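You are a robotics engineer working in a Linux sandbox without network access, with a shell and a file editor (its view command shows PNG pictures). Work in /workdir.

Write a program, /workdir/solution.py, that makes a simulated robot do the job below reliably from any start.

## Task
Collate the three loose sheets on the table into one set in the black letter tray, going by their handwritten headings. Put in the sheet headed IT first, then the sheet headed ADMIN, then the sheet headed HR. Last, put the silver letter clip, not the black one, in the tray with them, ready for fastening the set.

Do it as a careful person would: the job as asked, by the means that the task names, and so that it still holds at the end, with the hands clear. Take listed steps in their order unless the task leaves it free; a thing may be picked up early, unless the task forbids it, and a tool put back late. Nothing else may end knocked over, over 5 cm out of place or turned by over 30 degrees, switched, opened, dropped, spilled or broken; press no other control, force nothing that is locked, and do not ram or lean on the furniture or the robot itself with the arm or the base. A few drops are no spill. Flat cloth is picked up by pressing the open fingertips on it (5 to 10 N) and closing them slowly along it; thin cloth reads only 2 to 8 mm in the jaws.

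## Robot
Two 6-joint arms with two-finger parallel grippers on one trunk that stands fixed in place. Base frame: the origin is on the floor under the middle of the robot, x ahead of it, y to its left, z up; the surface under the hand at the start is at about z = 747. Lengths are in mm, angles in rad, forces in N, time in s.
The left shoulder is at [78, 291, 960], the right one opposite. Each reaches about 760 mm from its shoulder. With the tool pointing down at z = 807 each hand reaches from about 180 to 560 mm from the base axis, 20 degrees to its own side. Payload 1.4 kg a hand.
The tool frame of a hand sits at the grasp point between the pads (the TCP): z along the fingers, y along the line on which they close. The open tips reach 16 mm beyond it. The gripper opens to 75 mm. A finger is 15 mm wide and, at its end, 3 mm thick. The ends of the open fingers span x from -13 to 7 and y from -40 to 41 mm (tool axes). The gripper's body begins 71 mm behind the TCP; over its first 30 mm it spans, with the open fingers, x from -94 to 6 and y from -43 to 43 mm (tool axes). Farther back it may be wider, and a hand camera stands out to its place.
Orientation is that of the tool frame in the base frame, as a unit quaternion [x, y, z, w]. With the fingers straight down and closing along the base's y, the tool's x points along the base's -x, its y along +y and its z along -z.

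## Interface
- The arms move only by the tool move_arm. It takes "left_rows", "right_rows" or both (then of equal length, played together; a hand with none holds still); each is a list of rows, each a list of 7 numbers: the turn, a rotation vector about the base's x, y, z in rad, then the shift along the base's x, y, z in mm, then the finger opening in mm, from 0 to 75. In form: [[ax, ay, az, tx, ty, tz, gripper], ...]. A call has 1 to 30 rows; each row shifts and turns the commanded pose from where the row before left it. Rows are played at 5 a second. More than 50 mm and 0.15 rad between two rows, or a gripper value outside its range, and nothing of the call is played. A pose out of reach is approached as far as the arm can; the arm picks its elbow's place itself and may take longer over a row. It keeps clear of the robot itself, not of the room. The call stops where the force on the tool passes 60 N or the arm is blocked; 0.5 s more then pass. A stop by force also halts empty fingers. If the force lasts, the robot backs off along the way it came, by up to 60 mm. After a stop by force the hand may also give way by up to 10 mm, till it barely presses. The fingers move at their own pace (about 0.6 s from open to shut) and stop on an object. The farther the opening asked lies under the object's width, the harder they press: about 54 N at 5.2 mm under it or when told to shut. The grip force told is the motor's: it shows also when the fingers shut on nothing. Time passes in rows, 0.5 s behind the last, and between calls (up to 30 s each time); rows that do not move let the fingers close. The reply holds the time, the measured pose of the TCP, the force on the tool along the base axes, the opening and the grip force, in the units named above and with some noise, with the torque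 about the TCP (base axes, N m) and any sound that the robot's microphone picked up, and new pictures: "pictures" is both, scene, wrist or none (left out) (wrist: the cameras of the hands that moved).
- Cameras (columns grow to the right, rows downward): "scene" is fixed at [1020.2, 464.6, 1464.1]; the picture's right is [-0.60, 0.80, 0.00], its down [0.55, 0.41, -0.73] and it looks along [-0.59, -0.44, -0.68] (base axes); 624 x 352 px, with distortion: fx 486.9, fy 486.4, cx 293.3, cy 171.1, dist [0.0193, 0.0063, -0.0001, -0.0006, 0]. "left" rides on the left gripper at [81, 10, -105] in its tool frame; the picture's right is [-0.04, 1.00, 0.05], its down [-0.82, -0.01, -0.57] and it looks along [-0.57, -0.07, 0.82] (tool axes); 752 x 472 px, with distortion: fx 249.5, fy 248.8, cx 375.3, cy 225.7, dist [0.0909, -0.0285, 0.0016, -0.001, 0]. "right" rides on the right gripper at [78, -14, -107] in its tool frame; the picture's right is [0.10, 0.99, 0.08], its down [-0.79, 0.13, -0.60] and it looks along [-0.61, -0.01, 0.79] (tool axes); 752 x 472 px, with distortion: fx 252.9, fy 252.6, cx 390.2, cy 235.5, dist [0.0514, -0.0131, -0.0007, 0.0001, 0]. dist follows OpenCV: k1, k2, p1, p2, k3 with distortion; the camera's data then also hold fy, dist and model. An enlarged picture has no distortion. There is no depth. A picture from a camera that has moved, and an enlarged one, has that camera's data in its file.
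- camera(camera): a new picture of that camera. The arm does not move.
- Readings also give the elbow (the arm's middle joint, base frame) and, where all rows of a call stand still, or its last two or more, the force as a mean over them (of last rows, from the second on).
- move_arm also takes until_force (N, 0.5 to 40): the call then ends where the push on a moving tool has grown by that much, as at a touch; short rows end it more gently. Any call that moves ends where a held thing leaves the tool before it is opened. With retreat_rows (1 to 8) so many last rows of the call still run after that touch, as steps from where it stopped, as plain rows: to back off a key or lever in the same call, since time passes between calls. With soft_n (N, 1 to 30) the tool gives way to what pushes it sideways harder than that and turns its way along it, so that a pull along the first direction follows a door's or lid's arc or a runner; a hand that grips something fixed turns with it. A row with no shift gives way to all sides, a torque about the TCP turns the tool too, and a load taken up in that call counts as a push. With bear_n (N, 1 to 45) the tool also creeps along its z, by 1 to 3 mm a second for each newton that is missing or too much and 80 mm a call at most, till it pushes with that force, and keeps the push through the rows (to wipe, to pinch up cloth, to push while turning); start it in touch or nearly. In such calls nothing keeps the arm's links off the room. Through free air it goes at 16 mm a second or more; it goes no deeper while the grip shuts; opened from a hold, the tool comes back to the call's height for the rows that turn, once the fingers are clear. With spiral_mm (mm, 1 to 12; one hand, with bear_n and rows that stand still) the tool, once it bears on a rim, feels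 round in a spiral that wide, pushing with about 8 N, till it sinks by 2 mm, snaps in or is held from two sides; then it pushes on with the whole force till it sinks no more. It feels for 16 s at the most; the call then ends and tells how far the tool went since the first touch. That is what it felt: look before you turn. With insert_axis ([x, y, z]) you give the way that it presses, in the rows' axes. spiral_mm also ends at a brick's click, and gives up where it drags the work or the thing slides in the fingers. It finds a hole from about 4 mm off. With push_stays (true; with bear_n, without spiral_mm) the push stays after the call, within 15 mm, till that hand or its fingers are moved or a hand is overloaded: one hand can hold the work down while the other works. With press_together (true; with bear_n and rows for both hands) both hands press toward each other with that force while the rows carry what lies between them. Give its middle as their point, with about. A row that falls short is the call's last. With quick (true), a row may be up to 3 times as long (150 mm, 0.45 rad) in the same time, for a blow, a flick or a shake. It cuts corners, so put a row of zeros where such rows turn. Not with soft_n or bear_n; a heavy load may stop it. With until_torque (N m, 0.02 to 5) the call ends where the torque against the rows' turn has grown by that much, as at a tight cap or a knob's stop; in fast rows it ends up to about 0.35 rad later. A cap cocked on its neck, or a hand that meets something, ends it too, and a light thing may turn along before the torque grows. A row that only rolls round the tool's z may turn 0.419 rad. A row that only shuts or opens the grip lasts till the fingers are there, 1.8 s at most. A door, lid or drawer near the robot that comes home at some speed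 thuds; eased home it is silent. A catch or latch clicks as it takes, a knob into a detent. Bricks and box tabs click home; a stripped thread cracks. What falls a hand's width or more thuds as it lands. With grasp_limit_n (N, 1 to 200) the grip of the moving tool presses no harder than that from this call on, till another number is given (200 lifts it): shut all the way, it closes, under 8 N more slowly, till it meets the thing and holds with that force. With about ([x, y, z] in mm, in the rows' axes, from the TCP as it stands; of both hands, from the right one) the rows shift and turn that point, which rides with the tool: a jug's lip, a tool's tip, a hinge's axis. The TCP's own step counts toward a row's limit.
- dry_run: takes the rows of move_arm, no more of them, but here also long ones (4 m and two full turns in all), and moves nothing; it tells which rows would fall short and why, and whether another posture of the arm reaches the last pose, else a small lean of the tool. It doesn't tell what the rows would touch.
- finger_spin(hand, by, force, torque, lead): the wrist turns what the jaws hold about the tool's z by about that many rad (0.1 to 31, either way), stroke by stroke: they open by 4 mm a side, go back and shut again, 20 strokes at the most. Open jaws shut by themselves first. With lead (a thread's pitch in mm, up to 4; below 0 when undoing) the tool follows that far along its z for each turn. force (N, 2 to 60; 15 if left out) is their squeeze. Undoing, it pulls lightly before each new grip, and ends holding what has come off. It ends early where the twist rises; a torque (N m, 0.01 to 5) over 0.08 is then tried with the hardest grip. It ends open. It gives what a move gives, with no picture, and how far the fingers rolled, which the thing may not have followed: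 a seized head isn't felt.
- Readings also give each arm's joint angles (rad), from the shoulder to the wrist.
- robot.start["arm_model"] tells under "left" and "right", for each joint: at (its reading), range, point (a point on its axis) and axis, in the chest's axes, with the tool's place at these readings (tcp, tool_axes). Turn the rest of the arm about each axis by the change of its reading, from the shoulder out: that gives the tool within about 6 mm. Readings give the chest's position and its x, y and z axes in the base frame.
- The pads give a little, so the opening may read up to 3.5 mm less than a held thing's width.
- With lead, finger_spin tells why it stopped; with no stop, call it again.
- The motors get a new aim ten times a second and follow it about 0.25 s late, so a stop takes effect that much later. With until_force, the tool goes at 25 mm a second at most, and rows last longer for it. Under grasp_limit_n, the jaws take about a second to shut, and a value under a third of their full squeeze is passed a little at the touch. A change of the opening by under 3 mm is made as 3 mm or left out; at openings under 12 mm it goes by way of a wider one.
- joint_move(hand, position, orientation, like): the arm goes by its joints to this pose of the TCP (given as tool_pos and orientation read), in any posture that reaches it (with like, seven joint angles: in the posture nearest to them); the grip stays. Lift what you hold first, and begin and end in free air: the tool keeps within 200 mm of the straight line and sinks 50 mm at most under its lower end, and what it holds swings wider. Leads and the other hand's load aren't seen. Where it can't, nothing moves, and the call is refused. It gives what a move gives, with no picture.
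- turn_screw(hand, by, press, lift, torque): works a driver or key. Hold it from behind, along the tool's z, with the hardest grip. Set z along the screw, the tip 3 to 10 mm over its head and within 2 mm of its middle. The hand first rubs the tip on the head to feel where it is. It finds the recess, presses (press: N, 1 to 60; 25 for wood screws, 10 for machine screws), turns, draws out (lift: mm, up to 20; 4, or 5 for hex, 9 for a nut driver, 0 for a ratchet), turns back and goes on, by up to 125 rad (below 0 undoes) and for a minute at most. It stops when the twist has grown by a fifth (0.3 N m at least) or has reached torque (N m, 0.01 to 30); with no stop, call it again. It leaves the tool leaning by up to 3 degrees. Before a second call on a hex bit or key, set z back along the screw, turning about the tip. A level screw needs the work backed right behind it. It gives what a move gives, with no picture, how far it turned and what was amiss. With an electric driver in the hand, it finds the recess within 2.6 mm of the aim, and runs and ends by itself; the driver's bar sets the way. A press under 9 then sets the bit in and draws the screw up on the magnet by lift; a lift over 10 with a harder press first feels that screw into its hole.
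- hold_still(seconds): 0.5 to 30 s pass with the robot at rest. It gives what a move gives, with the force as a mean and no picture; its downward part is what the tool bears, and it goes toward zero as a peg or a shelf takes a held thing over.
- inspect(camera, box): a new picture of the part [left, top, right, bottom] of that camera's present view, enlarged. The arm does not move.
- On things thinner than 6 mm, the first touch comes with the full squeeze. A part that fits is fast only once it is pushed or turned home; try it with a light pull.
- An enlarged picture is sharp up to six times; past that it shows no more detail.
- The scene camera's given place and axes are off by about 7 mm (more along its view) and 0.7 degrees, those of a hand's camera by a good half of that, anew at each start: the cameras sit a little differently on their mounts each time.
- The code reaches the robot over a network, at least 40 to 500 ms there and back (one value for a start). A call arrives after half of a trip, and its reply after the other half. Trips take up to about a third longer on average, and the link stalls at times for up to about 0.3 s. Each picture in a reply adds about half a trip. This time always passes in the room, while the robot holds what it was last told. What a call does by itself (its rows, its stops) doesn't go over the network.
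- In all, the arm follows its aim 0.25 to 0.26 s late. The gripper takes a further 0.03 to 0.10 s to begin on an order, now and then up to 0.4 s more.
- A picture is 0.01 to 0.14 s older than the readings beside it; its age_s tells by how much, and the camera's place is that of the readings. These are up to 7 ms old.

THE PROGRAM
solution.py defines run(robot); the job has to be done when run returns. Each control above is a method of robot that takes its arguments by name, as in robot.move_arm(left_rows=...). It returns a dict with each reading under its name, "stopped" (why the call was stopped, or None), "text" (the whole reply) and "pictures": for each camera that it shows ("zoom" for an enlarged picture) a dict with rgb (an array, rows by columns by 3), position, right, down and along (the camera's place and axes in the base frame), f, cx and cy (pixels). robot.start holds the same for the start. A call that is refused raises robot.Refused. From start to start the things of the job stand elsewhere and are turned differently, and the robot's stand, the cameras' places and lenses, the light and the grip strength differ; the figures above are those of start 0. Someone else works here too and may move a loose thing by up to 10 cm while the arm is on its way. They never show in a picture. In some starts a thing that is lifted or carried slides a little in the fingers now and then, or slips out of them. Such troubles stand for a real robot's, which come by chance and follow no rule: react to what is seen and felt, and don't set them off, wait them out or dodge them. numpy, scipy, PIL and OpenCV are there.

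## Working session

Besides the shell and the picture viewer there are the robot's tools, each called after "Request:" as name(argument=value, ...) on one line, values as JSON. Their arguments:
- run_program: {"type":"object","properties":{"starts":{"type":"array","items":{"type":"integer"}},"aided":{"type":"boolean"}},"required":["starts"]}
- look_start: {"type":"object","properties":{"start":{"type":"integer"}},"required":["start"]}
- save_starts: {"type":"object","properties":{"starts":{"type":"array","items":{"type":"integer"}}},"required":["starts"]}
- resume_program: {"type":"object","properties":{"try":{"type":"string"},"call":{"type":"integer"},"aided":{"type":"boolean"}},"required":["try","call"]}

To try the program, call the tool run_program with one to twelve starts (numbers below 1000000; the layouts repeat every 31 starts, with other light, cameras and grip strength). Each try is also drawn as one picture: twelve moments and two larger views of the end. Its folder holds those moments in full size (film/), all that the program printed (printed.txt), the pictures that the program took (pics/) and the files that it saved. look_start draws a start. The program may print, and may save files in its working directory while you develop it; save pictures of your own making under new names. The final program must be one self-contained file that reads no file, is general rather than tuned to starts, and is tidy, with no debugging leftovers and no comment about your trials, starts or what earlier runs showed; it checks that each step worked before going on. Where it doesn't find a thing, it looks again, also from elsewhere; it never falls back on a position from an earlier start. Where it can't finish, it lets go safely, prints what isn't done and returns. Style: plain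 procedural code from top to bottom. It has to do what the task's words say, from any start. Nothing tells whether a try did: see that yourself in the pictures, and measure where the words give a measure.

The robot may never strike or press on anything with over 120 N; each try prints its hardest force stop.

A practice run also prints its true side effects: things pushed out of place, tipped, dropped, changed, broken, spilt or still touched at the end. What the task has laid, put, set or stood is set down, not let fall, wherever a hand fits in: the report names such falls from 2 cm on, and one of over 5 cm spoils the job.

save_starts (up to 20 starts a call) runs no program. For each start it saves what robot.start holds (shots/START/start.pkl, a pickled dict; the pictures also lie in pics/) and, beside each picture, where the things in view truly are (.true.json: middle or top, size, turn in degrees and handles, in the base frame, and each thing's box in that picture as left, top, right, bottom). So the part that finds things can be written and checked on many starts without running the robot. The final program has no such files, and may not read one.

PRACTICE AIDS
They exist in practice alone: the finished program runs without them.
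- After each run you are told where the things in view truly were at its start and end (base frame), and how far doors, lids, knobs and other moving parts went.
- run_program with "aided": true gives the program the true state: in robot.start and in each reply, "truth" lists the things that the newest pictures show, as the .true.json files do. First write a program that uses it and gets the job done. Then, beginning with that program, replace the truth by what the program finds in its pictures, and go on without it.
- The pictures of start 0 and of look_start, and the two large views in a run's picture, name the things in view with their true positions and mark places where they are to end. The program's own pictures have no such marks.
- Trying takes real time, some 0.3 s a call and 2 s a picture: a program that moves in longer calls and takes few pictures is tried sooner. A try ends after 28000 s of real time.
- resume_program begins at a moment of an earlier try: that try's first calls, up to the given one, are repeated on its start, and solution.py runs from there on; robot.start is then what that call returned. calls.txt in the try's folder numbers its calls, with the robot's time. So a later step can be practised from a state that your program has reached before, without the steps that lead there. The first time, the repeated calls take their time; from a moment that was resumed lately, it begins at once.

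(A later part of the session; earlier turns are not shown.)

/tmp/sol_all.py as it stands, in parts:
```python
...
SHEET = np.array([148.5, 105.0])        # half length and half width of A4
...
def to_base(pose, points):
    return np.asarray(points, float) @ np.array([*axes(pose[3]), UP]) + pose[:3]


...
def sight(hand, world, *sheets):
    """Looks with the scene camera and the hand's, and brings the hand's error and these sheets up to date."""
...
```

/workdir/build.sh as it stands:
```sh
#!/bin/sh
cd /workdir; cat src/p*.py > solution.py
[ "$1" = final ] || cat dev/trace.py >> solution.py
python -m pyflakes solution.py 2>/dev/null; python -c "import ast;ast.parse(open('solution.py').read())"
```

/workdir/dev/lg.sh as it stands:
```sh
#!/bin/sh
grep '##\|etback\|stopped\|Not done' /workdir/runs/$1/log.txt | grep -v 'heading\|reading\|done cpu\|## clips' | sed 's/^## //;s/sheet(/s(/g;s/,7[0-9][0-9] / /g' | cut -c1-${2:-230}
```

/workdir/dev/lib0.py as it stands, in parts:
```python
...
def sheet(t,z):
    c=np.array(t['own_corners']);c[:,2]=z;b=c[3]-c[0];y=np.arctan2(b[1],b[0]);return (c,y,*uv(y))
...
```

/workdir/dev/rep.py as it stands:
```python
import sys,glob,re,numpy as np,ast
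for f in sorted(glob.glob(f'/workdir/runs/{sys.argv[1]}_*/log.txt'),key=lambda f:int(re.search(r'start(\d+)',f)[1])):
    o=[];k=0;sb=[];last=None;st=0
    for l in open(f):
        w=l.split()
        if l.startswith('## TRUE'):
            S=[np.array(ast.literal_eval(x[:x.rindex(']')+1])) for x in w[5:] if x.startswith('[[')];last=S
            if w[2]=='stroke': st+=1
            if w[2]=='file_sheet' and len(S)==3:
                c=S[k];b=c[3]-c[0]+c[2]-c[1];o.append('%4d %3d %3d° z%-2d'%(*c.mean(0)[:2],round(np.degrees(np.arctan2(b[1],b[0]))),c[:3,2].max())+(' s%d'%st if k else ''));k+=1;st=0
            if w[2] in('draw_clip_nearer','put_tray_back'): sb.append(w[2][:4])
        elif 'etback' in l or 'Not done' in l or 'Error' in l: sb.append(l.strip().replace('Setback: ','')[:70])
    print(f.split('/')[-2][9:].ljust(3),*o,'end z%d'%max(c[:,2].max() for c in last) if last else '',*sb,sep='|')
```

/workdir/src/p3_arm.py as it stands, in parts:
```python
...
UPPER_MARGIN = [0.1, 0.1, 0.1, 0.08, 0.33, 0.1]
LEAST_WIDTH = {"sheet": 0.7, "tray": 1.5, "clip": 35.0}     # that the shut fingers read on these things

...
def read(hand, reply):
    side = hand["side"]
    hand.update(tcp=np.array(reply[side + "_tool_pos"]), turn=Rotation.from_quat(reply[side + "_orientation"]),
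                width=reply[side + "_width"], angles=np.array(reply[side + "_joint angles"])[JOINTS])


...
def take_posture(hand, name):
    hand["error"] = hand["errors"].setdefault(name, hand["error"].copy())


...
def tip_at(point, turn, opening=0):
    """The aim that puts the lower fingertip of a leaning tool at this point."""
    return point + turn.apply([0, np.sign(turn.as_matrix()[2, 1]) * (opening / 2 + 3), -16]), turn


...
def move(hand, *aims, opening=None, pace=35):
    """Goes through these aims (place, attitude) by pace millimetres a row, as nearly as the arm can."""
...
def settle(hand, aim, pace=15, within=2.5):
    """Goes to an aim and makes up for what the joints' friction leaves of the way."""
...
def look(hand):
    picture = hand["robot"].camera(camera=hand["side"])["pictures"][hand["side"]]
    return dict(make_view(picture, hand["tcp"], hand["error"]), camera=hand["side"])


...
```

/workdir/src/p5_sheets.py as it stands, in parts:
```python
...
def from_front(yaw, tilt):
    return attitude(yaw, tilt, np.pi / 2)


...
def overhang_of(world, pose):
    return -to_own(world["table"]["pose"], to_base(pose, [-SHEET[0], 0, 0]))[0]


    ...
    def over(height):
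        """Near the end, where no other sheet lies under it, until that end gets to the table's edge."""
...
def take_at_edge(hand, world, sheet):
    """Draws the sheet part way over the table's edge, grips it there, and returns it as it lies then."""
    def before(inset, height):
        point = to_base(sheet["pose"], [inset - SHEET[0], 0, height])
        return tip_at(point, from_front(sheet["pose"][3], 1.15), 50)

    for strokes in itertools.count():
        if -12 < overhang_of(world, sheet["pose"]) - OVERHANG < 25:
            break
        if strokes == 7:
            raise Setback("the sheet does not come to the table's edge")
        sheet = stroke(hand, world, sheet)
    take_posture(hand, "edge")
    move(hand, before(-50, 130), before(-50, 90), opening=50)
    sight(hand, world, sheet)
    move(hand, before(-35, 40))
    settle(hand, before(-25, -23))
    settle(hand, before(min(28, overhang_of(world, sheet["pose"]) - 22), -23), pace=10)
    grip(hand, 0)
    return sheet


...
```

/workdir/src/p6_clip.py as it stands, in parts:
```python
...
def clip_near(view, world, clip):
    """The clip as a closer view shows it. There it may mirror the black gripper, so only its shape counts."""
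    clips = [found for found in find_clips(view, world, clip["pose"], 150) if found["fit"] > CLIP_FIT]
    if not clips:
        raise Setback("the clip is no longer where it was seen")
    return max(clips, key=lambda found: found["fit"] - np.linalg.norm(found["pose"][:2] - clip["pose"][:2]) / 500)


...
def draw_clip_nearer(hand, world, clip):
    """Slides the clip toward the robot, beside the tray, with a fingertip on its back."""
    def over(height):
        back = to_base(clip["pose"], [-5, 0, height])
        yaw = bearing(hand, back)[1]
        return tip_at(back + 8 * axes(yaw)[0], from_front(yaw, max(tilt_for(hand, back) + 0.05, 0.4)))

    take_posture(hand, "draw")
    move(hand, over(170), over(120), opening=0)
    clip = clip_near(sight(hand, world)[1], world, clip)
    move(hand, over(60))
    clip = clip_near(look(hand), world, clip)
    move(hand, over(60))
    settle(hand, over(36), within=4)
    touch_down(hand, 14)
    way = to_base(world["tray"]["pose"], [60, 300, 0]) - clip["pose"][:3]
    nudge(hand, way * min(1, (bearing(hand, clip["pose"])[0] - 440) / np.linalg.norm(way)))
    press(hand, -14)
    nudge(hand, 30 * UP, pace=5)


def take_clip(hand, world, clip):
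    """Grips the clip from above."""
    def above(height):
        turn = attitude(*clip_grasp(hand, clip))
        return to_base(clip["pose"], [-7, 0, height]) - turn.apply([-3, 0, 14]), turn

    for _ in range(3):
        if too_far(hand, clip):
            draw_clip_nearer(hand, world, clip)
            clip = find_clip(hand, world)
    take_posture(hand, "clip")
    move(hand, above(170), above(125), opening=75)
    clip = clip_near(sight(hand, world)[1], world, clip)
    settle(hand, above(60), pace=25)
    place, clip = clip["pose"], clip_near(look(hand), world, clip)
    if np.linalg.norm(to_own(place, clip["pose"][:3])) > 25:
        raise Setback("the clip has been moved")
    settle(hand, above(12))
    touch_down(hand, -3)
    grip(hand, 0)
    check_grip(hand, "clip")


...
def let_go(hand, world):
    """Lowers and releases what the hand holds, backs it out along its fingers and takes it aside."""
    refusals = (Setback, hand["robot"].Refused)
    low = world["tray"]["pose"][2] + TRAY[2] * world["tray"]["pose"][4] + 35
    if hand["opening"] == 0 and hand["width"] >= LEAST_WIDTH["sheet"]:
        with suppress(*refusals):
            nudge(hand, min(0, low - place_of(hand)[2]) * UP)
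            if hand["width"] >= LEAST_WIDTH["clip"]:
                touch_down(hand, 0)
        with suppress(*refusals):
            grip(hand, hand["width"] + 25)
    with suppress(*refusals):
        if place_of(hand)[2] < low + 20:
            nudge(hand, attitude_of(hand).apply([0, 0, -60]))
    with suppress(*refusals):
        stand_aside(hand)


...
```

```bash
cd /workdir && cat dev/ed.py && python - <<'E'
import re
def sub(f,a,b):
    s=open(f).read(); assert s.count(a)==1,(f,a,s.count(a)); open(f,'w').write(s.replace(a,b))
f='src/p6_clip.py'
sub(f,'''    take_posture(hand, "draw")
    move(hand, over(170), over(120), opening=0)
    clip = clip_near(sight(hand, world)[1], world, clip)
''','''    move(hand, over(170), over(120), opening=0)
    clip = clip_near(look(hand), world, clip)
''')
sub(f,'''    take_posture(hand, "clip")
    move(hand, above(170), above(125), opening=75)
    clip = clip_near(sight(hand, world)[1], world, clip)
''','''    move(hand, above(170), above(125), opening=75)
    clip = clip_near(look(hand), world, clip)
''')
sub(f,'''    """Grips the clip from above."""''','''    """Grips the clip from above. No landmark shows from there, so the hand keeps the lookout's error."""''')
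sub(f,'''            if hand["width"] >= LEAST_WIDTH["clip"]:
''','''            if hand["width"] > 10:
''')
sub('src/p3_arm.py','"clip": 35.0}','"clip": 44.0}')
f='src/p5_sheets.py'
sub(f,'''        point = to_base(sheet["pose"], [inset - SHEET[0], 0, height])
        return tip_at(point, from_front(sheet["pose"][3], 1.15), 50)
''','''        return to_base(sheet["pose"], [inset - SHEET[0], 0, height]), from_front(sheet["pose"][3], 1.15)
''')
sub(f,'''    move(hand, before(-50, 130), before(-50, 90), opening=50)
    sight(hand, world, sheet)
    move(hand, before(-35, 40))
    settle(hand, before(-25, -23))
    settle(hand, before(min(28, overhang_of(world, sheet["pose"]) - 22), -23), pace=10)
''','''    move(hand, before(-53, 160), before(-53, 120), opening=70)       # wide enough for an end that droops
    sight(hand, world, sheet)
    move(hand, before(-38, 70))
    settle(hand, before(-28, 9))
    settle(hand, before(min(25, overhang_of(world, sheet["pose"]) - 25), 9), pace=10)
''')
E
./build.sh; python -c "print([(s,s%31) for s in (28,62,65,66,67,68,69,71,74,77,78,80)])"
```

```text
def load(n):
    import glob; global F; F=glob.glob(f'/workdir/src/p{n}*.py')[0]; return open(F).read()
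def save(p): open(F,'w').write(p)
def cut(p,a,b,new=''):
    i=p.index(a); return p[:i]+new+(p[p.index(b,i):] if b else '')
def rep(p,a,b):
    assert p.count(a)==1,(p.count(a),a); return p.replace(a,b)
[(28, 28), (62, 0), (65, 3), (66, 4), (67, 5), (68, 6), (69, 7), (71, 9), (74, 12), (77, 15), (78, 16), (80, 18)]
```

Request:
run_program(starts=[28,62,65,66,67,68,69,71,74,77,78,80], aided=true)

```text
start 28: the program ran to its end; ended at 440 s after 281 calls; force stops 0; side effects: none; picture: runs/028_start28/film.png
truly, at the start (base frame, mm): document middle [267.0, 287.0, 746.0], its own corners [[85.0, 300.0, 747.0], [194.0, 121.0, 748.0], [448.0, 274.0, 746.0], [340.0, 453.0, 752.0]], 100% lying open; tray top [485.0, 125.0, 750.0], turned -43.0 degrees; document middle [697.0, -35.0, 746.0], its own corners [[540.0, -127.0, 747.0], [731.0, -213.0, 746.0], [853.0, 58.0, 746.0], [662.0, 143.0, 750.0]], 100% lying open; document middle [751.0, -1.0, 746.0], its own corners [[587.0, -79.0, 746.0], [770.0, -181.0, 748.0], [914.0, 78.0, 749.0], [731.0, 180.0, 749.0]], 100% lying open; letter clip middle [549.0, 477.0, 753.0], turned 76.0 degrees; letter tray middle [485.0, 125.0, 778.0], turned -43.0 degrees; silver clip jaw middle [556.0, 476.0, 758.0], turned to -0.0 degrees (shut 0.0, open 30.0)
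truly, at the end (base frame, mm): document middle [475.0, 126.0, 750.0], its own corners [[296.0, 97.0, 751.0], [442.0, -53.0, 751.0], [655.0, 154.0, 750.0], [508.0, 304.0, 753.0]], 100% lying open; tray top [487.0, 121.0, 750.0], turned -44.0 degrees; document middle [497.0, 126.0, 750.0], its own corners [[318.0, 93.0, 751.0], [468.0, -53.0, 751.0], [675.0, 160.0, 750.0], [525.0, 306.0, 751.0]], 100% lying open; document middle [493.0, 126.0, 751.0], its own corners [[314.0, 95.0, 751.0], [462.0, -53.0, 753.0], [672.0, 157.0, 753.0], [523.0, 305.0, 755.0]], 100% lying open; letter clip middle [449.0, 104.0, 758.0], turned 29.0 degrees; letter tray middle [487.0, 121.0, 778.0], turned -44.0 degrees; silver clip jaw middle [453.0, 97.0, 763.0], turned to -0.0 degrees (shut 0.0, open 30.0)
truly, parts that move: silver clip jaw turns from 0 (shut) to 30 (open) degrees: -0 at the start, -0 to -0 on the way, -0 at the end; clear key slides from 0 (shut) to 2 (open) mm: -0 at the start, -0 to -0 on the way, -0 at the end; one key slides from 0 (shut) to 2 (open) mm: -0 at the start, -0 to -0 on the way, -0 at the end; black clip jaw turns from 0 (shut) to 30 (open) degrees: -0 at the start, -0 to -0 on the way, -0 at the end

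start 62: the program ran to its end; ended at 451 s after 257 calls; force stops 0; side effects: none; picture: runs/028_start62/film.png
truly, at the start (base frame, mm): document middle [304.0, 268.0, 748.0], its own corners [[125.0, 301.0, 749.0], [213.0, 110.0, 750.0], [483.0, 235.0, 747.0], [394.0, 425.0, 753.0]], 100% lying open; tray top [503.0, 83.0, 751.0], turned -49.0 degrees; document middle [695.0, -108.0, 748.0], its own corners [[533.0, -191.0, 749.0], [718.0, -288.0, 747.0], [857.0, -26.0, 748.0], [671.0, 72.0, 747.0]], 100% lying open; document middle [754.0, -70.0, 748.0], its own corners [[582.0, -131.0, 747.0], [754.0, -252.0, 749.0], [925.0, -9.0, 750.0], [754.0, 112.0, 751.0]], 100% lying open; letter clip middle [537.0, 353.0, 755.0], turned 109.0 degrees; letter tray middle [503.0, 83.0, 777.0], turned -49.0 degrees; silver clip jaw middle [544.0, 355.0, 760.0], turned to -0.0 degrees (shut 0.0, open 30.0)
truly, at the end (base frame, mm): document middle [497.0, 84.0, 751.0], its own corners [[316.0, 66.0, 753.0], [454.0, -92.0, 751.0], [678.0, 103.0, 751.0], [540.0, 261.0, 755.0]], 100% lying open; tray top [503.0, 83.0, 751.0], turned -49.0 degrees; document middle [507.0, 86.0, 752.0], its own corners [[326.0, 69.0, 753.0], [463.0, -90.0, 751.0], [688.0, 104.0, 751.0], [551.0, 263.0, 754.0]], 100% lying open; document middle [509.0, 85.0, 752.0], its own corners [[327.0, 68.0, 753.0], [464.0, -92.0, 754.0], [689.0, 101.0, 754.0], [553.0, 261.0, 757.0]], 100% lying open; letter clip middle [460.0, 74.0, 760.0], turned 74.0 degrees; silver clip jaw middle [467.0, 72.0, 765.0], turned to -0.0 degrees (shut 0.0, open 30.0); letter tray middle [503.0, 83.0, 777.0], turned -49.0 degrees
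truly, parts that move: silver clip jaw turns from 0 (shut) to 30 (open) degrees: -0 at the start, -0 to -0 on the way, -0 at the end; punch lever turns from 0 (shut) to 30 (open) degrees: -0 at the start, -0 to -0 on the way, -0 at the end; clear key slides from 0 (shut) to 2 (open) mm: -0 at the start, -0 to -0 on the way, -0 at the end; one key slides from 0 (shut) to 2 (open) mm: -0 at the start, -0 to -0 on the way, -0 at the end

start 65: the program ran to its end; ended at 514 s after 267 calls; force stops 0; side effects: none; picture: runs/028_start65/film.png
truly, at the start (base frame, mm): document middle [302.0, 236.0, 758.0], its own corners [[122.0, 261.0, 759.0], [219.0, 74.0, 759.0], [483.0, 211.0, 757.0], [386.0, 397.0, 763.0]], 100% lying open; tray top [509.0, 59.0, 761.0], turned -47.0 degrees; document middle [707.0, -120.0, 758.0], its own corners [[549.0, -210.0, 759.0], [739.0, -299.0, 757.0], [865.0, -31.0, 758.0], [676.0, 59.0, 761.0]], 100% lying open; document middle [766.0, -83.0, 757.0], its own corners [[598.0, -151.0, 757.0], [774.0, -265.0, 759.0], [935.0, -15.0, 760.0], [759.0, 98.0, 761.0]], 100% lying open; letter clip middle [514.0, 383.0, 765.0], turned 63.0 degrees; silver clip jaw middle [520.0, 380.0, 770.0], turned to -0.0 degrees (shut 0.0, open 30.0); letter tray middle [509.0, 59.0, 788.0], turned -47.0 degrees
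truly, at the end (base frame, mm): document middle [498.0, 61.0, 761.0], its own corners [[317.0, 38.0, 762.0], [459.0, -117.0, 761.0], [678.0, 84.0, 761.0], [536.0, 238.0, 764.0]], 100% lying open; tray top [509.0, 59.0, 761.0], turned -47.0 degrees; document middle [512.0, 62.0, 762.0], its own corners [[331.0, 39.0, 763.0], [474.0, -116.0, 761.0], [692.0, 85.0, 761.0], [550.0, 240.0, 763.0]], 100% lying open; document middle [507.0, 59.0, 762.0], its own corners [[327.0, 34.0, 763.0], [471.0, -119.0, 764.0], [687.0, 85.0, 764.0], [543.0, 238.0, 766.0]], 100% lying open; letter clip middle [462.0, 56.0, 770.0], turned 22.0 degrees; silver clip jaw middle [465.0, 49.0, 775.0], turned to -0.0 degrees (shut 0.0, open 30.0)
truly, parts that move: silver clip jaw turns from 0 (shut) to 30 (open) degrees: -0 at the start, -0 to -0 on the way, -0 at the end; punch lever turns from 0 (shut) to 30 (open) degrees: -0 at the start, -0 to -0 on the way, -0 at the end; clear key slides from 0 (shut) to 2 (open) mm: -0 at the start, -0 to -0 on the way, -0 at the end; one key slides from 0 (shut) to 2 (open) mm: -0 at the start, -0 to -0 on the way, -0 at the end; zero key slides from 0 (shut) to 2 (open) mm: -0 at the start, -0 to -0 on the way, -0 at the end

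start 66: the program ran to its end; ended at 477 s after 282 calls; force stops 0; side effects: letter clip was dropped, not set down; letter clip was let fall 8 cm into its place; picture: runs/028_start66/film.png
truly, at the start (base frame, mm): document middle [268.0, 273.0, 761.0], its own corners [[87.0, 287.0, 762.0], [194.0, 107.0, 762.0], [450.0, 259.0, 760.0], [342.0, 439.0, 766.0]], 100% lying open; tray top [485.0, 110.0, 764.0], turned -43.0 degrees; document middle [694.0, -61.0, 761.0], its own corners [[543.0, -162.0, 762.0], [739.0, -237.0, 760.0], [845.0, 40.0, 761.0], [649.0, 115.0, 764.0]], 100% lying open; document middle [751.0, -17.0, 760.0], its own corners [[586.0, -95.0, 760.0], [769.0, -198.0, 762.0], [915.0, 61.0, 763.0], [732.0, 164.0, 764.0]], 100% lying open; letter clip middle [571.0, 375.0, 768.0], turned -116.0 degrees; letter tray middle [485.0, 110.0, 791.0], turned -43.0 degrees; silver clip jaw middle [565.0, 378.0, 773.0], turned to -0.0 degrees (shut 0.0, open 30.0)
truly, at the end (base frame, mm): document middle [494.0, 113.0, 765.0], its own corners [[317.0, 74.0, 765.0], [472.0, -67.0, 766.0], [672.0, 152.0, 764.0], [516.0, 291.0, 781.0]], 100% lying open; tray top [485.0, 110.0, 764.0], turned -43.0 degrees; document middle [484.0, 98.0, 765.0], its own corners [[305.0, 66.0, 765.0], [455.0, -81.0, 770.0], [664.0, 130.0, 765.0], [514.0, 276.0, 777.0]], 100% lying open; document middle [487.0, 108.0, 766.0], its own corners [[309.0, 72.0, 765.0], [461.0, -72.0, 770.0], [665.0, 144.0, 768.0], [512.0, 286.0, 782.0]], 100% lying open; letter clip middle [495.0, 175.0, 773.0], turned -152.0 degrees; silver clip jaw middle [491.0, 182.0, 778.0], turned to -0.0 degrees (shut 0.0, open 30.0); letter tray middle [485.0, 110.0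, 791.0], turned -43.0 degrees
truly, parts that move: silver clip jaw turns from 0 (shut) to 30 (open) degrees: -0 at the start, -0 to -0 on the way, -0 at the end; punch lever turns from 0 (shut) to 30 (open) degrees: -0 at the start, -0 to -0 on the way, -0 at the end; clear key slides from 0 (shut) to 2 (open) mm: -0 at the start, -0 to -0 on the way, -0 at the end; one key slides from 0 (shut) to 2 (open) mm: -0 at the start, -0 to -0 on the way, -0 at the end; zero key slides from 0 (shut) to 2 (open) mm: -0 at the start, -0 to -0 on the way, -0 at the end

start 67: the program ran to its end; ended at 402 s after 263 calls; force stops 0; side effects: none; picture: runs/028_start67/film.png
truly, at the start (base frame, mm): document middle [269.0, 263.0, 754.0], its own corners [[88.0, 278.0, 755.0], [195.0, 97.0, 756.0], [451.0, 248.0, 754.0], [344.0, 429.0, 760.0]], 100% lying open; tray top [486.0, 99.0, 758.0], turned -44.0 degrees; document middle [695.0, -72.0, 754.0], its own corners [[542.0, -170.0, 755.0], [737.0, -249.0, 754.0], [848.0, 27.0, 754.0], [653.0, 105.0, 758.0]], 100% lying open; document middle [750.0, -29.0, 754.0], its own corners [[586.0, -106.0, 754.0], [768.0, -210.0, 755.0], [915.0, 48.0, 757.0], [732.0, 152.0, 757.0]], 100% lying open; letter clip middle [493.0, 405.0, 761.0], turned 136.0 degrees; letter tray middle [486.0, 99.0, 787.0], turned -44.0 degrees; silver clip jaw middle [498.0, 410.0, 766.0], turned to -0.0 degrees (shut 0.0, open 30.0)
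truly, at the end (base frame, mm): document middle [472.0, 104.0, 758.0], its own corners [[294.0, 69.0, 759.0], [446.0, -76.0, 758.0], [651.0, 139.0, 758.0], [499.0, 284.0, 763.0]], 100% lying open; tray top [486.0, 99.0, 758.0], turned -44.0 degrees; document middle [494.0, 105.0, 758.0], its own corners [[315.0, 73.0, 759.0], [464.0, -74.0, 758.0], [673.0, 137.0, 758.0], [524.0, 284.0, 759.0]], 100% lying open; document middle [495.0, 100.0, 759.0], its own corners [[317.0, 65.0, 760.0], [469.0, -80.0, 761.0], [674.0, 135.0, 761.0], [522.0, 280.0, 762.0]], 100% lying open; letter clip middle [447.0, 89.0, 766.0], turned 94.0 degrees; silver clip jaw middle [454.0, 90.0, 771.0], turned to -0.0 degrees (shut 0.0, open 30.0); letter tray middle [486.0, 99.0, 787.0], turned -44.0 degrees
truly, parts that move: silver clip jaw turns from 0 (shut) to 30 (open) degrees: -0 at the start, -0 to -0 on the way, -0 at the end; punch lever turns from 0 (shut) to 30 (open) degrees: -0 at the start, -0 to -0 on the way, -0 at the end; four key slides from 0 (shut) to 2 (open) mm: -0 at the start, -0 to -0 on the way, -0 at the end

start 68: the program ran to its end; ended at 468 s after 286 calls; force stops 0; side effects: none; picture: runs/028_start68/film.png
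truly, at the start (base frame, mm): document middle [279.0, 277.0, 756.0], its own corners [[97.0, 282.0, 757.0], [213.0, 107.0, 758.0], [461.0, 271.0, 756.0], [345.0, 446.0, 761.0]], 100% lying open; tray top [504.0, 124.0, 759.0], turned -41.0 degrees; document middle [722.0, -37.0, 756.0], its own corners [[575.0, -144.0, 757.0], [774.0, -211.0, 756.0], [868.0, 70.0, 756.0], [669.0, 137.0, 760.0]], 100% lying open; document middle [775.0, 10.0, 756.0], its own corners [[614.0, -76.0, 756.0], [802.0, -170.0, 757.0], [935.0, 96.0, 759.0], [747.0, 190.0, 759.0]], 100% lying open; letter clip middle [471.0, 417.0, 763.0], turned 67.0 degrees; letter tray middle [504.0, 124.0, 787.0], turned -41.0 degrees; silver clip jaw middle [477.0, 414.0, 768.0], turned to -0.0 degrees (shut 0.0, open 30.0)
truly, at the end (base frame, mm): document middle [508.0, 117.0, 760.0], its own corners [[331.0, 78.0, 761.0], [486.0, -63.0, 762.0], [685.0, 157.0, 759.0], [529.0, 297.0, 766.0]], 100% lying open; tray top [507.0, 121.0, 759.0], turned -41.0 degrees; document middle [504.0, 109.0, 761.0], its own corners [[326.0, 70.0, 761.0], [481.0, -71.0, 769.0], [681.0, 148.0, 760.0], [526.0, 289.0, 765.0]], 100% lying open; document middle [506.0, 120.0, 761.0], its own corners [[330.0, 76.0, 762.0], [489.0, -60.0, 768.0], [683.0, 165.0, 762.0], [524.0, 301.0, 770.0]], 99% lying open; letter clip middle [465.0, 109.0, 768.0], turned 26.0 degrees; silver clip jaw middle [468.0, 103.0, 773.0], turned to -0.0 degrees (shut 0.0, open 30.0); letter tray middle [507.0, 121.0, 787.0], turned -41.0 degrees
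truly, parts that move: silver clip jaw turns from 0 (shut) to 30 (open) degrees: -0 at the start, -0 to -0 on the way, -0 at the end

start 69: the program ran to its end; ended at 428 s after 279 calls; force stops 0; side effects: none; picture: runs/028_start69/film.png
truly, at the start (base frame, mm): document middle [289.0, 273.0, 755.0], its own corners [[108.0, 287.0, 757.0], [216.0, 107.0, 757.0], [471.0, 259.0, 755.0], [363.0, 439.0, 761.0]], 100% lying open; tray top [507.0, 110.0, 759.0], turned -43.0 degrees; document middle [716.0, -60.0, 756.0], its own corners [[565.0, -161.0, 756.0], [761.0, -236.0, 755.0], [867.0, 41.0, 756.0], [671.0, 116.0, 761.0]], 100% lying open; document middle [772.0, -17.0, 755.0], its own corners [[608.0, -95.0, 755.0], [791.0, -198.0, 757.0], [936.0, 61.0, 758.0], [753.0, 164.0, 759.0]], 100% lying open; letter clip middle [499.0, 402.0, 763.0], turned 132.0 degrees; silver clip jaw middle [505.0, 407.0, 768.0], turned to -0.0 degrees (shut 0.0, open 30.0); letter tray middle [507.0, 110.0, 788.0], turned -43.0 degrees
truly, at the end (base frame, mm): document middle [505.0, 95.0, 759.0], its own corners [[326.0, 66.0, 760.0], [472.0, -84.0, 759.0], [685.0, 123.0, 759.0], [538.0, 273.0, 762.0]], 100% lying open; tray top [510.0, 103.0, 759.0], turned -44.0 degrees; document middle [511.0, 91.0, 760.0], its own corners [[332.0, 56.0, 761.0], [484.0, -89.0, 759.0], [689.0, 126.0, 759.0], [538.0, 271.0, 762.0]], 100% lying open; document middle [514.0, 96.0, 760.0], its own corners [[335.0, 62.0, 761.0], [487.0, -83.0, 762.0], [693.0, 130.0, 762.0], [542.0, 276.0, 764.0]], 100% lying open; letter clip middle [472.0, 97.0, 768.0], turned 88.0 degrees; silver clip jaw middle [479.0, 97.0, 773.0], turned to -0.0 degrees (shut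 0.0, open 30.0); letter tray middle [510.0, 103.0, 788.0], turned -44.0 degrees
truly, parts that move: silver clip jaw turns from 0 (shut) to 30 (open) degrees: -0 at the start, -0 to -0 on the way, -0 at the end; clear key slides from 0 (shut) to 2 (open) mm: -0 at the start, -0 to -0 on the way, -0 at the end; one key slides from 0 (shut) to 2 (open) mm: -0 at the start, -0 to -0 on the way, -0 at the end; zero key slides from 0 (shut) to 2 (open) mm: -0 at the start, -0 to -0 on the way, -0 at the end

start 71: the program ran to its end; ended at 421 s after 300 calls; force stops 0; side effects: none; picture: runs/028_start71/film.png
truly, at the start (base frame, mm): document middle [274.0, 261.0, 755.0], its own corners [[93.0, 270.0, 756.0], [206.0, 93.0, 757.0], [456.0, 252.0, 760.0], [343.0, 429.0, 761.0]], 100% lying open; tray top [494.0, 105.0, 759.0], turned -41.0 degrees; document middle [710.0, -56.0, 755.0], its own corners [[563.0, -164.0, 756.0], [762.0, -231.0, 755.0], [857.0, 51.0, 755.0], [658.0, 117.0, 761.0]], 100% lying open; document middle [764.0, -11.0, 755.0], its own corners [[603.0, -95.0, 755.0], [789.0, -192.0, 756.0], [925.0, 72.0, 758.0], [739.0, 168.0, 758.0]], 100% lying open; letter clip middle [401.0, 473.0, 762.0], turned 163.0 degrees; silver clip jaw middle [404.0, 480.0, 767.0], turned to -0.0 degrees (shut 0.0, open 30.0); letter tray middle [494.0, 105.0, 790.0], turned -41.0 degrees
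truly, at the end (base frame, mm): document middle [485.0, 101.0, 759.0], its own corners [[307.0, 61.0, 761.0], [464.0, -79.0, 759.0], [662.0, 142.0, 759.0], [506.0, 282.0, 765.0]], 100% lying open; tray top [492.0, 99.0, 759.0], turned -42.0 degrees; document middle [497.0, 89.0, 760.0], its own corners [[319.0, 51.0, 761.0], [472.0, -92.0, 759.0], [674.0, 126.0, 759.0], [521.0, 269.0, 762.0]], 100% lying open; document middle [497.0, 93.0, 760.0], its own corners [[318.0, 57.0, 761.0], [471.0, -87.0, 762.0], [675.0, 129.0, 762.0], [522.0, 273.0, 766.0]], 100% lying open; letter clip middle [441.0, 83.0, 768.0], turned 108.0 degrees; silver clip jaw middle [448.0, 85.0, 773.0], turned to -0.0 degrees (shut 0.0, open 30.0); letter tray middle [492.0, 99.0, 790.0], turned -42.0 degrees
truly, parts that move: silver clip jaw turns from 0 (shut) to 30 (open) degrees: -0 at the start, -0 to 0.4 on the way, -0 at the end; punch lever turns from 0 (shut) to 30 (open) degrees: -0 at the start, -0 to -0 on the way, -0 at the end; clear key slides from 0 (shut) to 2 (open) mm: -0 at the start, -0 to -0 on the way, -0 at the end; one key slides from 0 (shut) to 2 (open) mm: -0 at the start, -0 to -0 on the way, -0 at the end

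start 74: the program ran to its end; ended at 459 s after 276 calls; force stops 0; side effects: none; picture: runs/028_start74/film.png
truly, at the start (base frame, mm): document middle [256.0, 269.0, 754.0], its own corners [[75.0, 288.0, 755.0], [178.0, 105.0, 756.0], [437.0, 251.0, 759.0], [334.0, 433.0, 760.0]], 100% lying open; tray top [464.0, 99.0, 758.0], turned -45.0 degrees; document middle [671.0, -75.0, 754.0], its own corners [[519.0, -174.0, 755.0], [714.0, -251.0, 754.0], [823.0, 25.0, 754.0], [628.0, 102.0, 760.0]], 100% lying open; document middle [726.0, -34.0, 754.0], its own corners [[560.0, -108.0, 754.0], [741.0, -215.0, 755.0], [892.0, 41.0, 757.0], [712.0, 147.0, 757.0]], 100% lying open; letter clip middle [442.0, 461.0, 761.0], turned 106.0 degrees; letter tray middle [464.0, 99.0, 789.0], turned -45.0 degrees; silver clip jaw middle [449.0, 463.0, 766.0], turned to -0.0 degrees (shut 0.0, open 30.0)
truly, at the end (base frame, mm): document middle [479.0, 101.0, 758.0], its own corners [[304.0, 51.0, 759.0], [468.0, -80.0, 758.0], [654.0, 151.0, 758.0], [490.0, 282.0, 764.0]], 100% lying open; tray top [481.0, 92.0, 758.0], turned -40.0 degrees; document middle [486.0, 91.0, 759.0], its own corners [[309.0, 48.0, 760.0], [466.0, -90.0, 758.0], [662.0, 133.0, 759.0], [505.0, 271.0, 762.0]], 100% lying open; document middle [481.0, 92.0, 759.0], its own corners [[305.0, 47.0, 760.0], [465.0, -89.0, 761.0], [657.0, 138.0, 761.0], [497.0, 273.0, 766.0]], 100% lying open; letter clip middle [451.0, 89.0, 767.0], turned 50.0 degrees; silver clip jaw middle [456.0, 85.0, 772.0], turned to -0.0 degrees (shut 0.0, open 30.0); letter tray middle [481.0, 92.0, 789.0], turned -40.0 degrees
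truly, parts that move: silver clip jaw turns from 0 (shut) to 30 (open) degrees: -0 at the start, -0 to -0 on the way, -0 at the end; punch lever turns from 0 (shut) to 30 (open) degrees: -0 at the start, -0 to -0 on the way, -0 at the end; clear key slides from 0 (shut) to 2 (open) mm: -0 at the start, -0 to -0 on the way, -0 at the end; one key slides from 0 (shut) to 2 (open) mm: -0 at the start, -0 to -0 on the way, -0 at the end; zero key slides from 0 (shut) to 2 (open) mm: -0 at the start, -0 to -0 on the way, -0 at the end

start 77: the program ran to its end; ended at 465 s after 298 calls; force stops 0; side effects: in tray was pushed out of place; picture: runs/028_start77/film.png
truly, at the start (base frame, mm): document middle [286.0, 274.0, 741.0], its own corners [[105.0, 281.0, 742.0], [219.0, 105.0, 742.0], [468.0, 267.0, 745.0], [353.0, 443.0, 746.0]], 100% lying open; tray top [509.0, 122.0, 744.0], turned -41.0 degrees; document middle [728.0, -40.0, 741.0], its own corners [[582.0, -148.0, 742.0], [781.0, -214.0, 740.0], [875.0, 68.0, 741.0], [676.0, 133.0, 746.0]], 100% lying open; document middle [780.0, 9.0, 740.0], its own corners [[620.0, -77.0, 740.0], [808.0, -171.0, 742.0], [940.0, 95.0, 743.0], [753.0, 189.0, 744.0]], 100% lying open; letter clip middle [554.0, 477.0, 748.0], turned 35.0 degrees; letter tray middle [509.0, 122.0, 774.0], turned -41.0 degrees; silver clip jaw middle [558.0, 472.0, 753.0], turned to -0.0 degrees (shut 0.0, open 30.0)
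truly, at the end (base frame, mm): document middle [412.0, 205.0, 745.0], its own corners [[241.0, 142.0, 746.0], [415.0, 24.0, 744.0], [582.0, 269.0, 744.0], [408.0, 387.0, 748.0]], 100% lying open; tray top [405.0, 200.0, 744.0], turned -35.0 degrees; document middle [418.0, 195.0, 746.0], its own corners [[246.0, 137.0, 747.0], [415.0, 13.0, 744.0], [590.0, 253.0, 745.0], [421.0, 377.0, 747.0]], 100% lying open; document middle [413.0, 204.0, 747.0], its own corners [[240.0, 150.0, 747.0], [406.0, 22.0, 752.0], [587.0, 257.0, 747.0], [421.0, 385.0, 750.0]], 100% lying open; letter clip middle [367.0, 189.0, 753.0], turned -7.0 degrees; letter tray middle [405.0, 200.0, 774.0], turned -35.0 degrees; silver clip jaw middle [367.0, 182.0, 758.0], turned to -0.0 degrees (shut 0.0, open 30.0)
truly, parts that move: silver clip jaw turns from 0 (shut) to 30 (open) degrees: -0 at the start, -0 to -0 on the way, -0 at the end

start 78: the program ran to its end; ended at 425 s after 267 calls; force stops 0; side effects: none; picture: runs/028_start78/film.png
truly, at the start (base frame, mm): document middle [261.0, 286.0, 751.0], its own corners [[79.0, 284.0, 752.0], [201.0, 114.0, 753.0], [442.0, 287.0, 750.0], [320.0, 457.0, 756.0]], 100% lying open; tray top [491.0, 141.0, 754.0], turned -38.0 degrees; document middle [715.0, -11.0, 751.0], its own corners [[572.0, -124.0, 752.0], [773.0, -183.0, 750.0], [858.0, 102.0, 751.0], [656.0, 161.0, 754.0]], 100% lying open; document middle [766.0, 38.0, 751.0], its own corners [[609.0, -54.0, 750.0], [800.0, -140.0, 752.0], [923.0, 130.0, 753.0], [732.0, 217.0, 754.0]], 100% lying open; letter clip middle [435.0, 444.0, 758.0], turned 71.0 degrees; silver clip jaw middle [442.0, 442.0, 763.0], turned to -0.0 degrees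 (shut 0.0, open 30.0); letter tray middle [491.0, 141.0, 782.0], turned -38.0 degrees
truly, at the end (base frame, mm): document middle [482.0, 145.0, 755.0], its own corners [[307.0, 94.0, 756.0], [472.0, -36.0, 754.0], [656.0, 196.0, 754.0], [492.0, 326.0, 760.0]], 100% lying open; tray top [491.0, 142.0, 754.0], turned -38.0 degrees; document middle [503.0, 147.0, 755.0], its own corners [[329.0, 96.0, 756.0], [493.0, -34.0, 754.0], [678.0, 198.0, 755.0], [513.0, 329.0, 758.0]], 100% lying open; document middle [504.0, 148.0, 756.0], its own corners [[330.0, 95.0, 757.0], [495.0, -34.0, 757.0], [678.0, 201.0, 757.0], [512.0, 329.0, 762.0]], 100% lying open; letter clip middle [445.0, 131.0, 763.0], turned 27.0 degrees; silver clip jaw middle [449.0, 125.0, 768.0], turned to -0.0 degrees (shut 0.0, open 30.0); letter tray middle [491.0, 142.0, 782.0], turned -38.0 degrees
truly, parts that move: silver clip jaw turns from 0 (shut) to 30 (open) degrees: -0 at the start, -0 to -0 on the way, -0 at the end; punch lever turns from 0 (shut) to 30 (open) degrees: -0 at the start, -0 to -0 on the way, -0 at the end; clear key slides from 0 (shut) to 2 (open) mm: -0 at the start, -0 to -0 on the way, -0 at the end; one key slides from 0 (shut) to 2 (open) mm: -0 at the start, -0 to -0 on the way, -0 at the end

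start 80: the program ran to its end; ended at 400 s after 263 calls; force stops 0; side effects: none; picture: runs/028_start80/film.png
truly, at the start (base frame, mm): document middle [297.0, 246.0, 743.0], its own corners [[115.0, 262.0, 745.0], [221.0, 81.0, 745.0], [478.0, 230.0, 743.0], [372.0, 411.0, 749.0]], 100% lying open; tray top [512.0, 80.0, 747.0], turned -44.0 degrees; document middle [718.0, -90.0, 744.0], its own corners [[565.0, -188.0, 744.0], [759.0, -267.0, 743.0], [872.0, 7.0, 744.0], [678.0, 87.0, 747.0]], 100% lying open; document middle [776.0, -49.0, 743.0], its own corners [[611.0, -126.0, 743.0], [792.0, -230.0, 745.0], [941.0, 27.0, 746.0], [759.0, 132.0, 746.0]], 100% lying open; letter clip middle [485.0, 375.0, 751.0], turned -47.0 degrees; letter tray middle [512.0, 80.0, 774.0], turned -44.0 degrees; silver clip jaw middle [480.0, 370.0, 756.0], turned to -0.0 degrees (shut 0.0, open 30.0)
truly, at the end (base frame, mm): document middle [521.0, 74.0, 747.0], its own corners [[343.0, 37.0, 748.0], [496.0, -106.0, 747.0], [699.0, 110.0, 747.0], [546.0, 254.0, 749.0]], 100% lying open; tray top [515.0, 83.0, 747.0], turned -43.0 degrees; document middle [517.0, 74.0, 747.0], its own corners [[338.0, 42.0, 749.0], [487.0, -105.0, 747.0], [696.0, 106.0, 747.0], [546.0, 253.0, 749.0]], 100% lying open; document middle [520.0, 76.0, 748.0], its own corners [[341.0, 43.0, 749.0], [492.0, -103.0, 749.0], [699.0, 110.0, 750.0], [548.0, 256.0, 752.0]], 100% lying open; letter clip middle [482.0, 81.0, 755.0], turned -90.0 degrees; silver clip jaw middle [475.0, 81.0, 760.0], turned to -0.0 degrees (shut 0.0, open 30.0)
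truly, parts that move: silver clip jaw turns from 0 (shut) to 30 (open) degrees: -0 at the start, -0 to -0 on the way, -0 at the end; punch lever turns from 0 (shut) to 30 (open) degrees: -0 at the start, -0 to -0 on the way, -0 at the end; clear key slides from 0 (shut) to 2 (open) mm: -0 at the start, -0 to -0 on the way, -0 at the end; one key slides from 0 (shut) to 2 (open) mm: -0 at the start, -0 to -0 on the way, -0 at the end; zero key slides from 0 (shut) to 2 (open) mm: -0 at the start, -0 to -0 on the way, -0 at the end
```

```bash
cd /workdir && python dev/rep.py 028; grep -n -B12 -m1 "Setback" runs/028_start66/log.txt | cut -c1-220; sh dev/lg.sh 028_start77 200 | sed 's/(\[.*$//' | sed -n 8,45p
```

```text
28 |  -6  11  -2° z6 |  10  -3   0° z5  s2|   7   0  -1° z7  s2|end z9|put_
62 |  -5   4   0° z6 |   5  -1   0° z6  s2|   5  -3  -1° z7  s2|end z10
65 |  -2   5  -1° z6 |   9  -3  -1° z6  s2|   5  -2   0° z7  s2|end z9
66 |   0  -2   0° z6 |  -9  -8  -1° z11 s2|   0  -2   0° z10 s2|end z17|the left arm was stopped: stopped in row 13 (left hand): the held thin|the silver clip is not to be seen|the silver clip is not to be seen|the silver clip is not to be seen|Not done, not in the tray: the silver clip.
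67 |  -2  16   0° z6 |  13   0  -1° z5  s2|  10  -3   0° z7  s2|end z9
68 |  -4  -4  -1° z7 | -11  -5  -2° z22 s2|  -1   0   0° z17 s2|end z15|put_
69 |  -7   0  -2° z6 |  -2  -4   0° z6  s2|   3  -2  -1° z7  s2|end z9|put_
71 |   1  12   0° z7 |   0  -4  -1° z7  s2|   3  -1  -2° z8  s2|end z12
74 |   3  -3   1° z7 |   2  -4  -1° z7  s3|   0   0   0° z8  s2|end z13
77 |  -6  -1   2° z9 |   0 -13  -1° z11 s2|   5  -4  -3° z12 s2|end z12|draw
78 |  -4   8  -1° z7 |  12  -7   0° z6  s2|  12  -6   0° z7  s2|end z12
80 |   0  -8   1° z6 |  -1  -4  -2° z6  s2|   3  -4  -2° z7  s2|end z9
219-   230 add_clip/take_clip/touch_down/nudge l [0,0,-3] -> [557.2 384.7 788.3] F [2,0,2] w 75.0  
220-   231 add_clip/take_clip/touch_down/nudge l [0,0,-3] -> [556.9 384.8 785.8] F [1,0,2] w 75.0  
221-   232 add_clip/take_clip/touch_down/nudge l [0,0,-3] -> [556.9 384.5 785.6] F [-2,0,3] w 75.0  
222-   233 add_clip/take_clip/touch_down/nudge l [0,0,-3] -> [557.1 384.7 785.5] F [4,1,5] w 74.8  
223-   234 add_clip/take_clip/touch_down/nudge l [0,0,-3] -> [557.1 385.1 785.2] F [3,0,7] w 74.8  
224-   235 add_clip/take_clip/touch_down/nudge l [0,0,10] -> [556.9 384.4 785.8] F [-4,-1,3] w 74.8  
225-   236 add_clip/take_clip/touch_down/press/nudge l [0,0,0] -> [557.  384.5 786. ] F [0,0,2] w 74.8  
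226-   237 add_clip/take_clip/grip l [0,0,0] -> [556.9 383.5 785.8] F [2,0,3] w 48.6  
227-## 237 take_clip done cpu 79
228-## TRUE take_clip [485,110,760] 47 [[-142,99,5],[-138,-111,6],[158,-107,5],[154,102,16]]1.0 [[-155,102,5],[-160,-108,10],[136,-117,5],[141,93,13]]1.0 [[-149,103,5],[-149,-107,10],[148,-107,8],[147,102,17]]1.0 ([571.0
229-   239 add_clip/rise/move l [0,0,102] -> [551.4 382.4 868.6] F [-1,0,-3] w 48.6  
230-   241 add_clip/set_clip_down/move l [-94,-298,0] -> [479.3 146.8 883.7] F [0,-1,0] w 0.0 stopped in row 13 (left hand): the held thing left the tool; the commanded pose is now the measured one 
231:Setback: the left arm was stopped: stopped in row 13 (left hand): the held thing left the tool; the commanded pose is now the measured one
MOVED v15 tray(452,238 51.8 s1.126) by [52,128] -0.11>0.81
49 file_sheet l v16 v17 (-2.4 -0.5 -1.0|6 0 -4) 80/82 79/0 -27/28 -15/-17
TRUE file_sheet [446,244,740] 51 [[-157,100,6],[-151,-111,7],[146,-102,9],[137,107,23]]1.0 [[-159,-223,2],[-85,-419,0],[193,-315,0],[119,-118,5]]1.0 [[-128,-307,1],[-87,-513,2],[204,-455,3],[163,-249,
53 find_headed:over r v18 v19 (1.2 4.0 3.6|1 11 0) 81/10 79/82 62/50 56/25 s(772,28 62.4) s(669,82 71.2)
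61 rehearse r v24 v25 (-7.7 2.2 1.5|14 2 -7) 81/74 78/0 62/0 56/11
64 stroke r v26 v27 (-2.5 3.0 3.9|15 -9 -11) 80/29 63/3 62/30 56/61 s(670,82 71.6)
85 stroke:over r v28 v29 (1.8 2.7 3.7|9 12 -1) 80/73 72/78 71/63 80/50 s(545,-62 66.3) s(771,28 62.6)
TRUE stroke [446,244,740] 51 [[-157,100,6],[-151,-111,7],[146,-102,9],[137,107,23]]1.0 [[-346,-199,2],[-290,-401,0],[-3,-323,0],[-59,-121,5]]1.0 [[-128,-307,1],[-87,-513,2],[204,-455,3],[162,-250,4]]1
89 stroke r v30 v31 (-2.5 3.6 4.0|17 -12 -9) 80/54 71/39 69/57 80/51 s(545,-62 66.5)
MOVED v32 tray(447,228 50.0 s1.126) by [-11,-3] 0.49>0.87
109 stroke:over r v33 v34 (1.9 3.0 3.8|9 12 -2) 87/48 56/62 89/67 62/61 s(771,28 62.6) s(491,-114 61.8)
TRUE stroke [439,231,740] 49 [[-156,100,6],[-152,-110,7],[144,-104,9],[138,105,23]]1.0 [[-394,-186,-13],[-349,-391,-6],[-60,-326,1],[-106,-122,7]]1.0 [[-103,-308,1],[-55,-513,2],[234,-444,3],[185,-240
113 take_at_edge r v35 v36 (1.7 0.2 1.6|27 9 10) 88/57 56/26 90/26 65/50 s(490,-114 62.1)
TRUE take_at_edge [438,228,740] 49 [[-156,100,6],[-152,-110,7],[144,-105,9],[138,104,23]]1.0 [[-394,-186,-9],[-348,-385,-17],[-61,-326,3],[-107,-124,7]]1.0 [[-100,-307,1],[-52,-512,2],[237,-443,3],[18
131 file_sheet r v37 v38 (1.4 2.5 3.6|9 10 2) 84/83 80/72 97/78
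TRUE file_sheet [443,228,740] 50 [[-144,101,6],[-141,-109,5],[155,-106,4],[153,104,9]]1.0 [[-145,95,11],[-151,-115,5],[147,-122,5],[152,88,8]]1.0 [[-109,-301,1],[-64,-507,2],[226,-444,3],[181,-239,4]]
135 find_headed:over r v39 v40 (2.0 3.9 4.0|5 11 -4) 86/16 79/86 98/77 s(771,28 62.6)
141 rehearse r v43 v44 (-6.9 1.7 3.8|26 -14 -19) 86/73 78/43 97/10
144 stroke r v45 v46 (-2.9 2.9 3.5|16 -7 -15) 85/0 62/0 99/96 s(771,28 62.3)
168 stroke:over r v47 v48 (1.8 1.9 3.3|13 13 3) 85/100 56/57 95/84 s(557,-93 50.7)
TRUE stroke [443,228,740] 50 [[-144,101,6],[-141,-109,5],[155,-106,4],[153,104,9]]1.0 [[-145,95,11],[-151,-115,5],[147,-122,5],[152,88,8]]1.0 [[-322,-181,1],[-319,-392,2],[-23,-388,3],[-25,-179,4]]1.0
172 stroke r v49 v50 (-1.6 3.3 3.8|15 -9 -10) 85/12 55/13 91/93 s(558,-92 50.6)
194 stroke:over r v51 v52 (2.1 2.8 3.9|10 12 -5) 87/53 54/64 67/72 s(512,-133 48.9)
TRUE stroke [443,228,740] 50 [[-144,101,6],[-141,-109,5],[155,-106,4],[153,104,9]]1.0 [[-145,95,11],[-151,-115,5],[147,-122,5],[152,88,8]]1.0 [[-376,-168,-12],[-380,-378,-13],[-85,-384,3],[-81,-175,4]
198 take_at_edge r v53 v54 (1.1 0.0 1.4|27 7 6) 86/19 54/39 68/58 s(513,-131 48.4)
TRUE take_at_edge [443,228,740] 50 [[-144,101,6],[-141,-109,5],[155,-106,4],[153,104,9]]1.0 [[-145,95,11],[-151,-115,5],[147,-122,5],[152,88,8]]1.0 [[-380,-170,-6],[-384,-378,-5],[-89,-385,3],[-85,-17
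220 file_sheet r v55 v56 (1.3 1.6 3.2|2 9 3) 85/83 80/72
TRUE file_sheet [443,228,740] 50 [[-144,101,6],[-141,-109,4],[156,-105,4],[153,104,8]]1.0 [[-145,95,7],[-150,-114,4],[147,-122,5],[152,88,7]]1.0 [[-138,107,7],[-148,-102,12],[149,-117,7],[159,93,10]]1
225 find_clip l v57 v58 (-1.3 -0.3 0.2|4 -10 0) 85/79 80/0
TRUE draw_clip_nearer [405,200,740] 55 [[-142,101,6],[-138,-109,4],[158,-105,4],[155,105,8]]1.0 [[-143,94,7],[-147,-114,4],[150,-121,5],[154,88,7]]1.0 [[-136,107,7],[-146,-102,12],[151,-116,7],[161,93
MOVED v62 tray(411,194 54.8 s1.126) by [-45,11] -0.01>0.73
253 find_clip l v63 v64 (-1.4 -0.5 -0.2|3 -9 -1) 72/68 80/0
TRUE take_clip [405,200,740] 55 [[-142,101,6],[-138,-109,4],[158,-105,4],[155,105,8]]1.0 [[-143,94,7],[-147,-114,4],[150,-121,5],[154,88,7]]1.0 [[-136,107,7],[-146,-102,12],[151,-116,7],[161,93,10]]1.
295 add_clip l v68 v69 (-0.7 -0.1 -0.3|7 -4 3) 73/83 79/13
TRUE add_clip [405,200,740] 55 [[-142,101,6],[-138,-109,4],[158,-105,4],[155,105,8]]1.0 [[-143,94,7],[-147,-115,4],[150,-121,5],[154,88,7]]1.0 [[-136,106,7],[-145,-103,12],[151,-116,7],[161,93,10]]1.0
```

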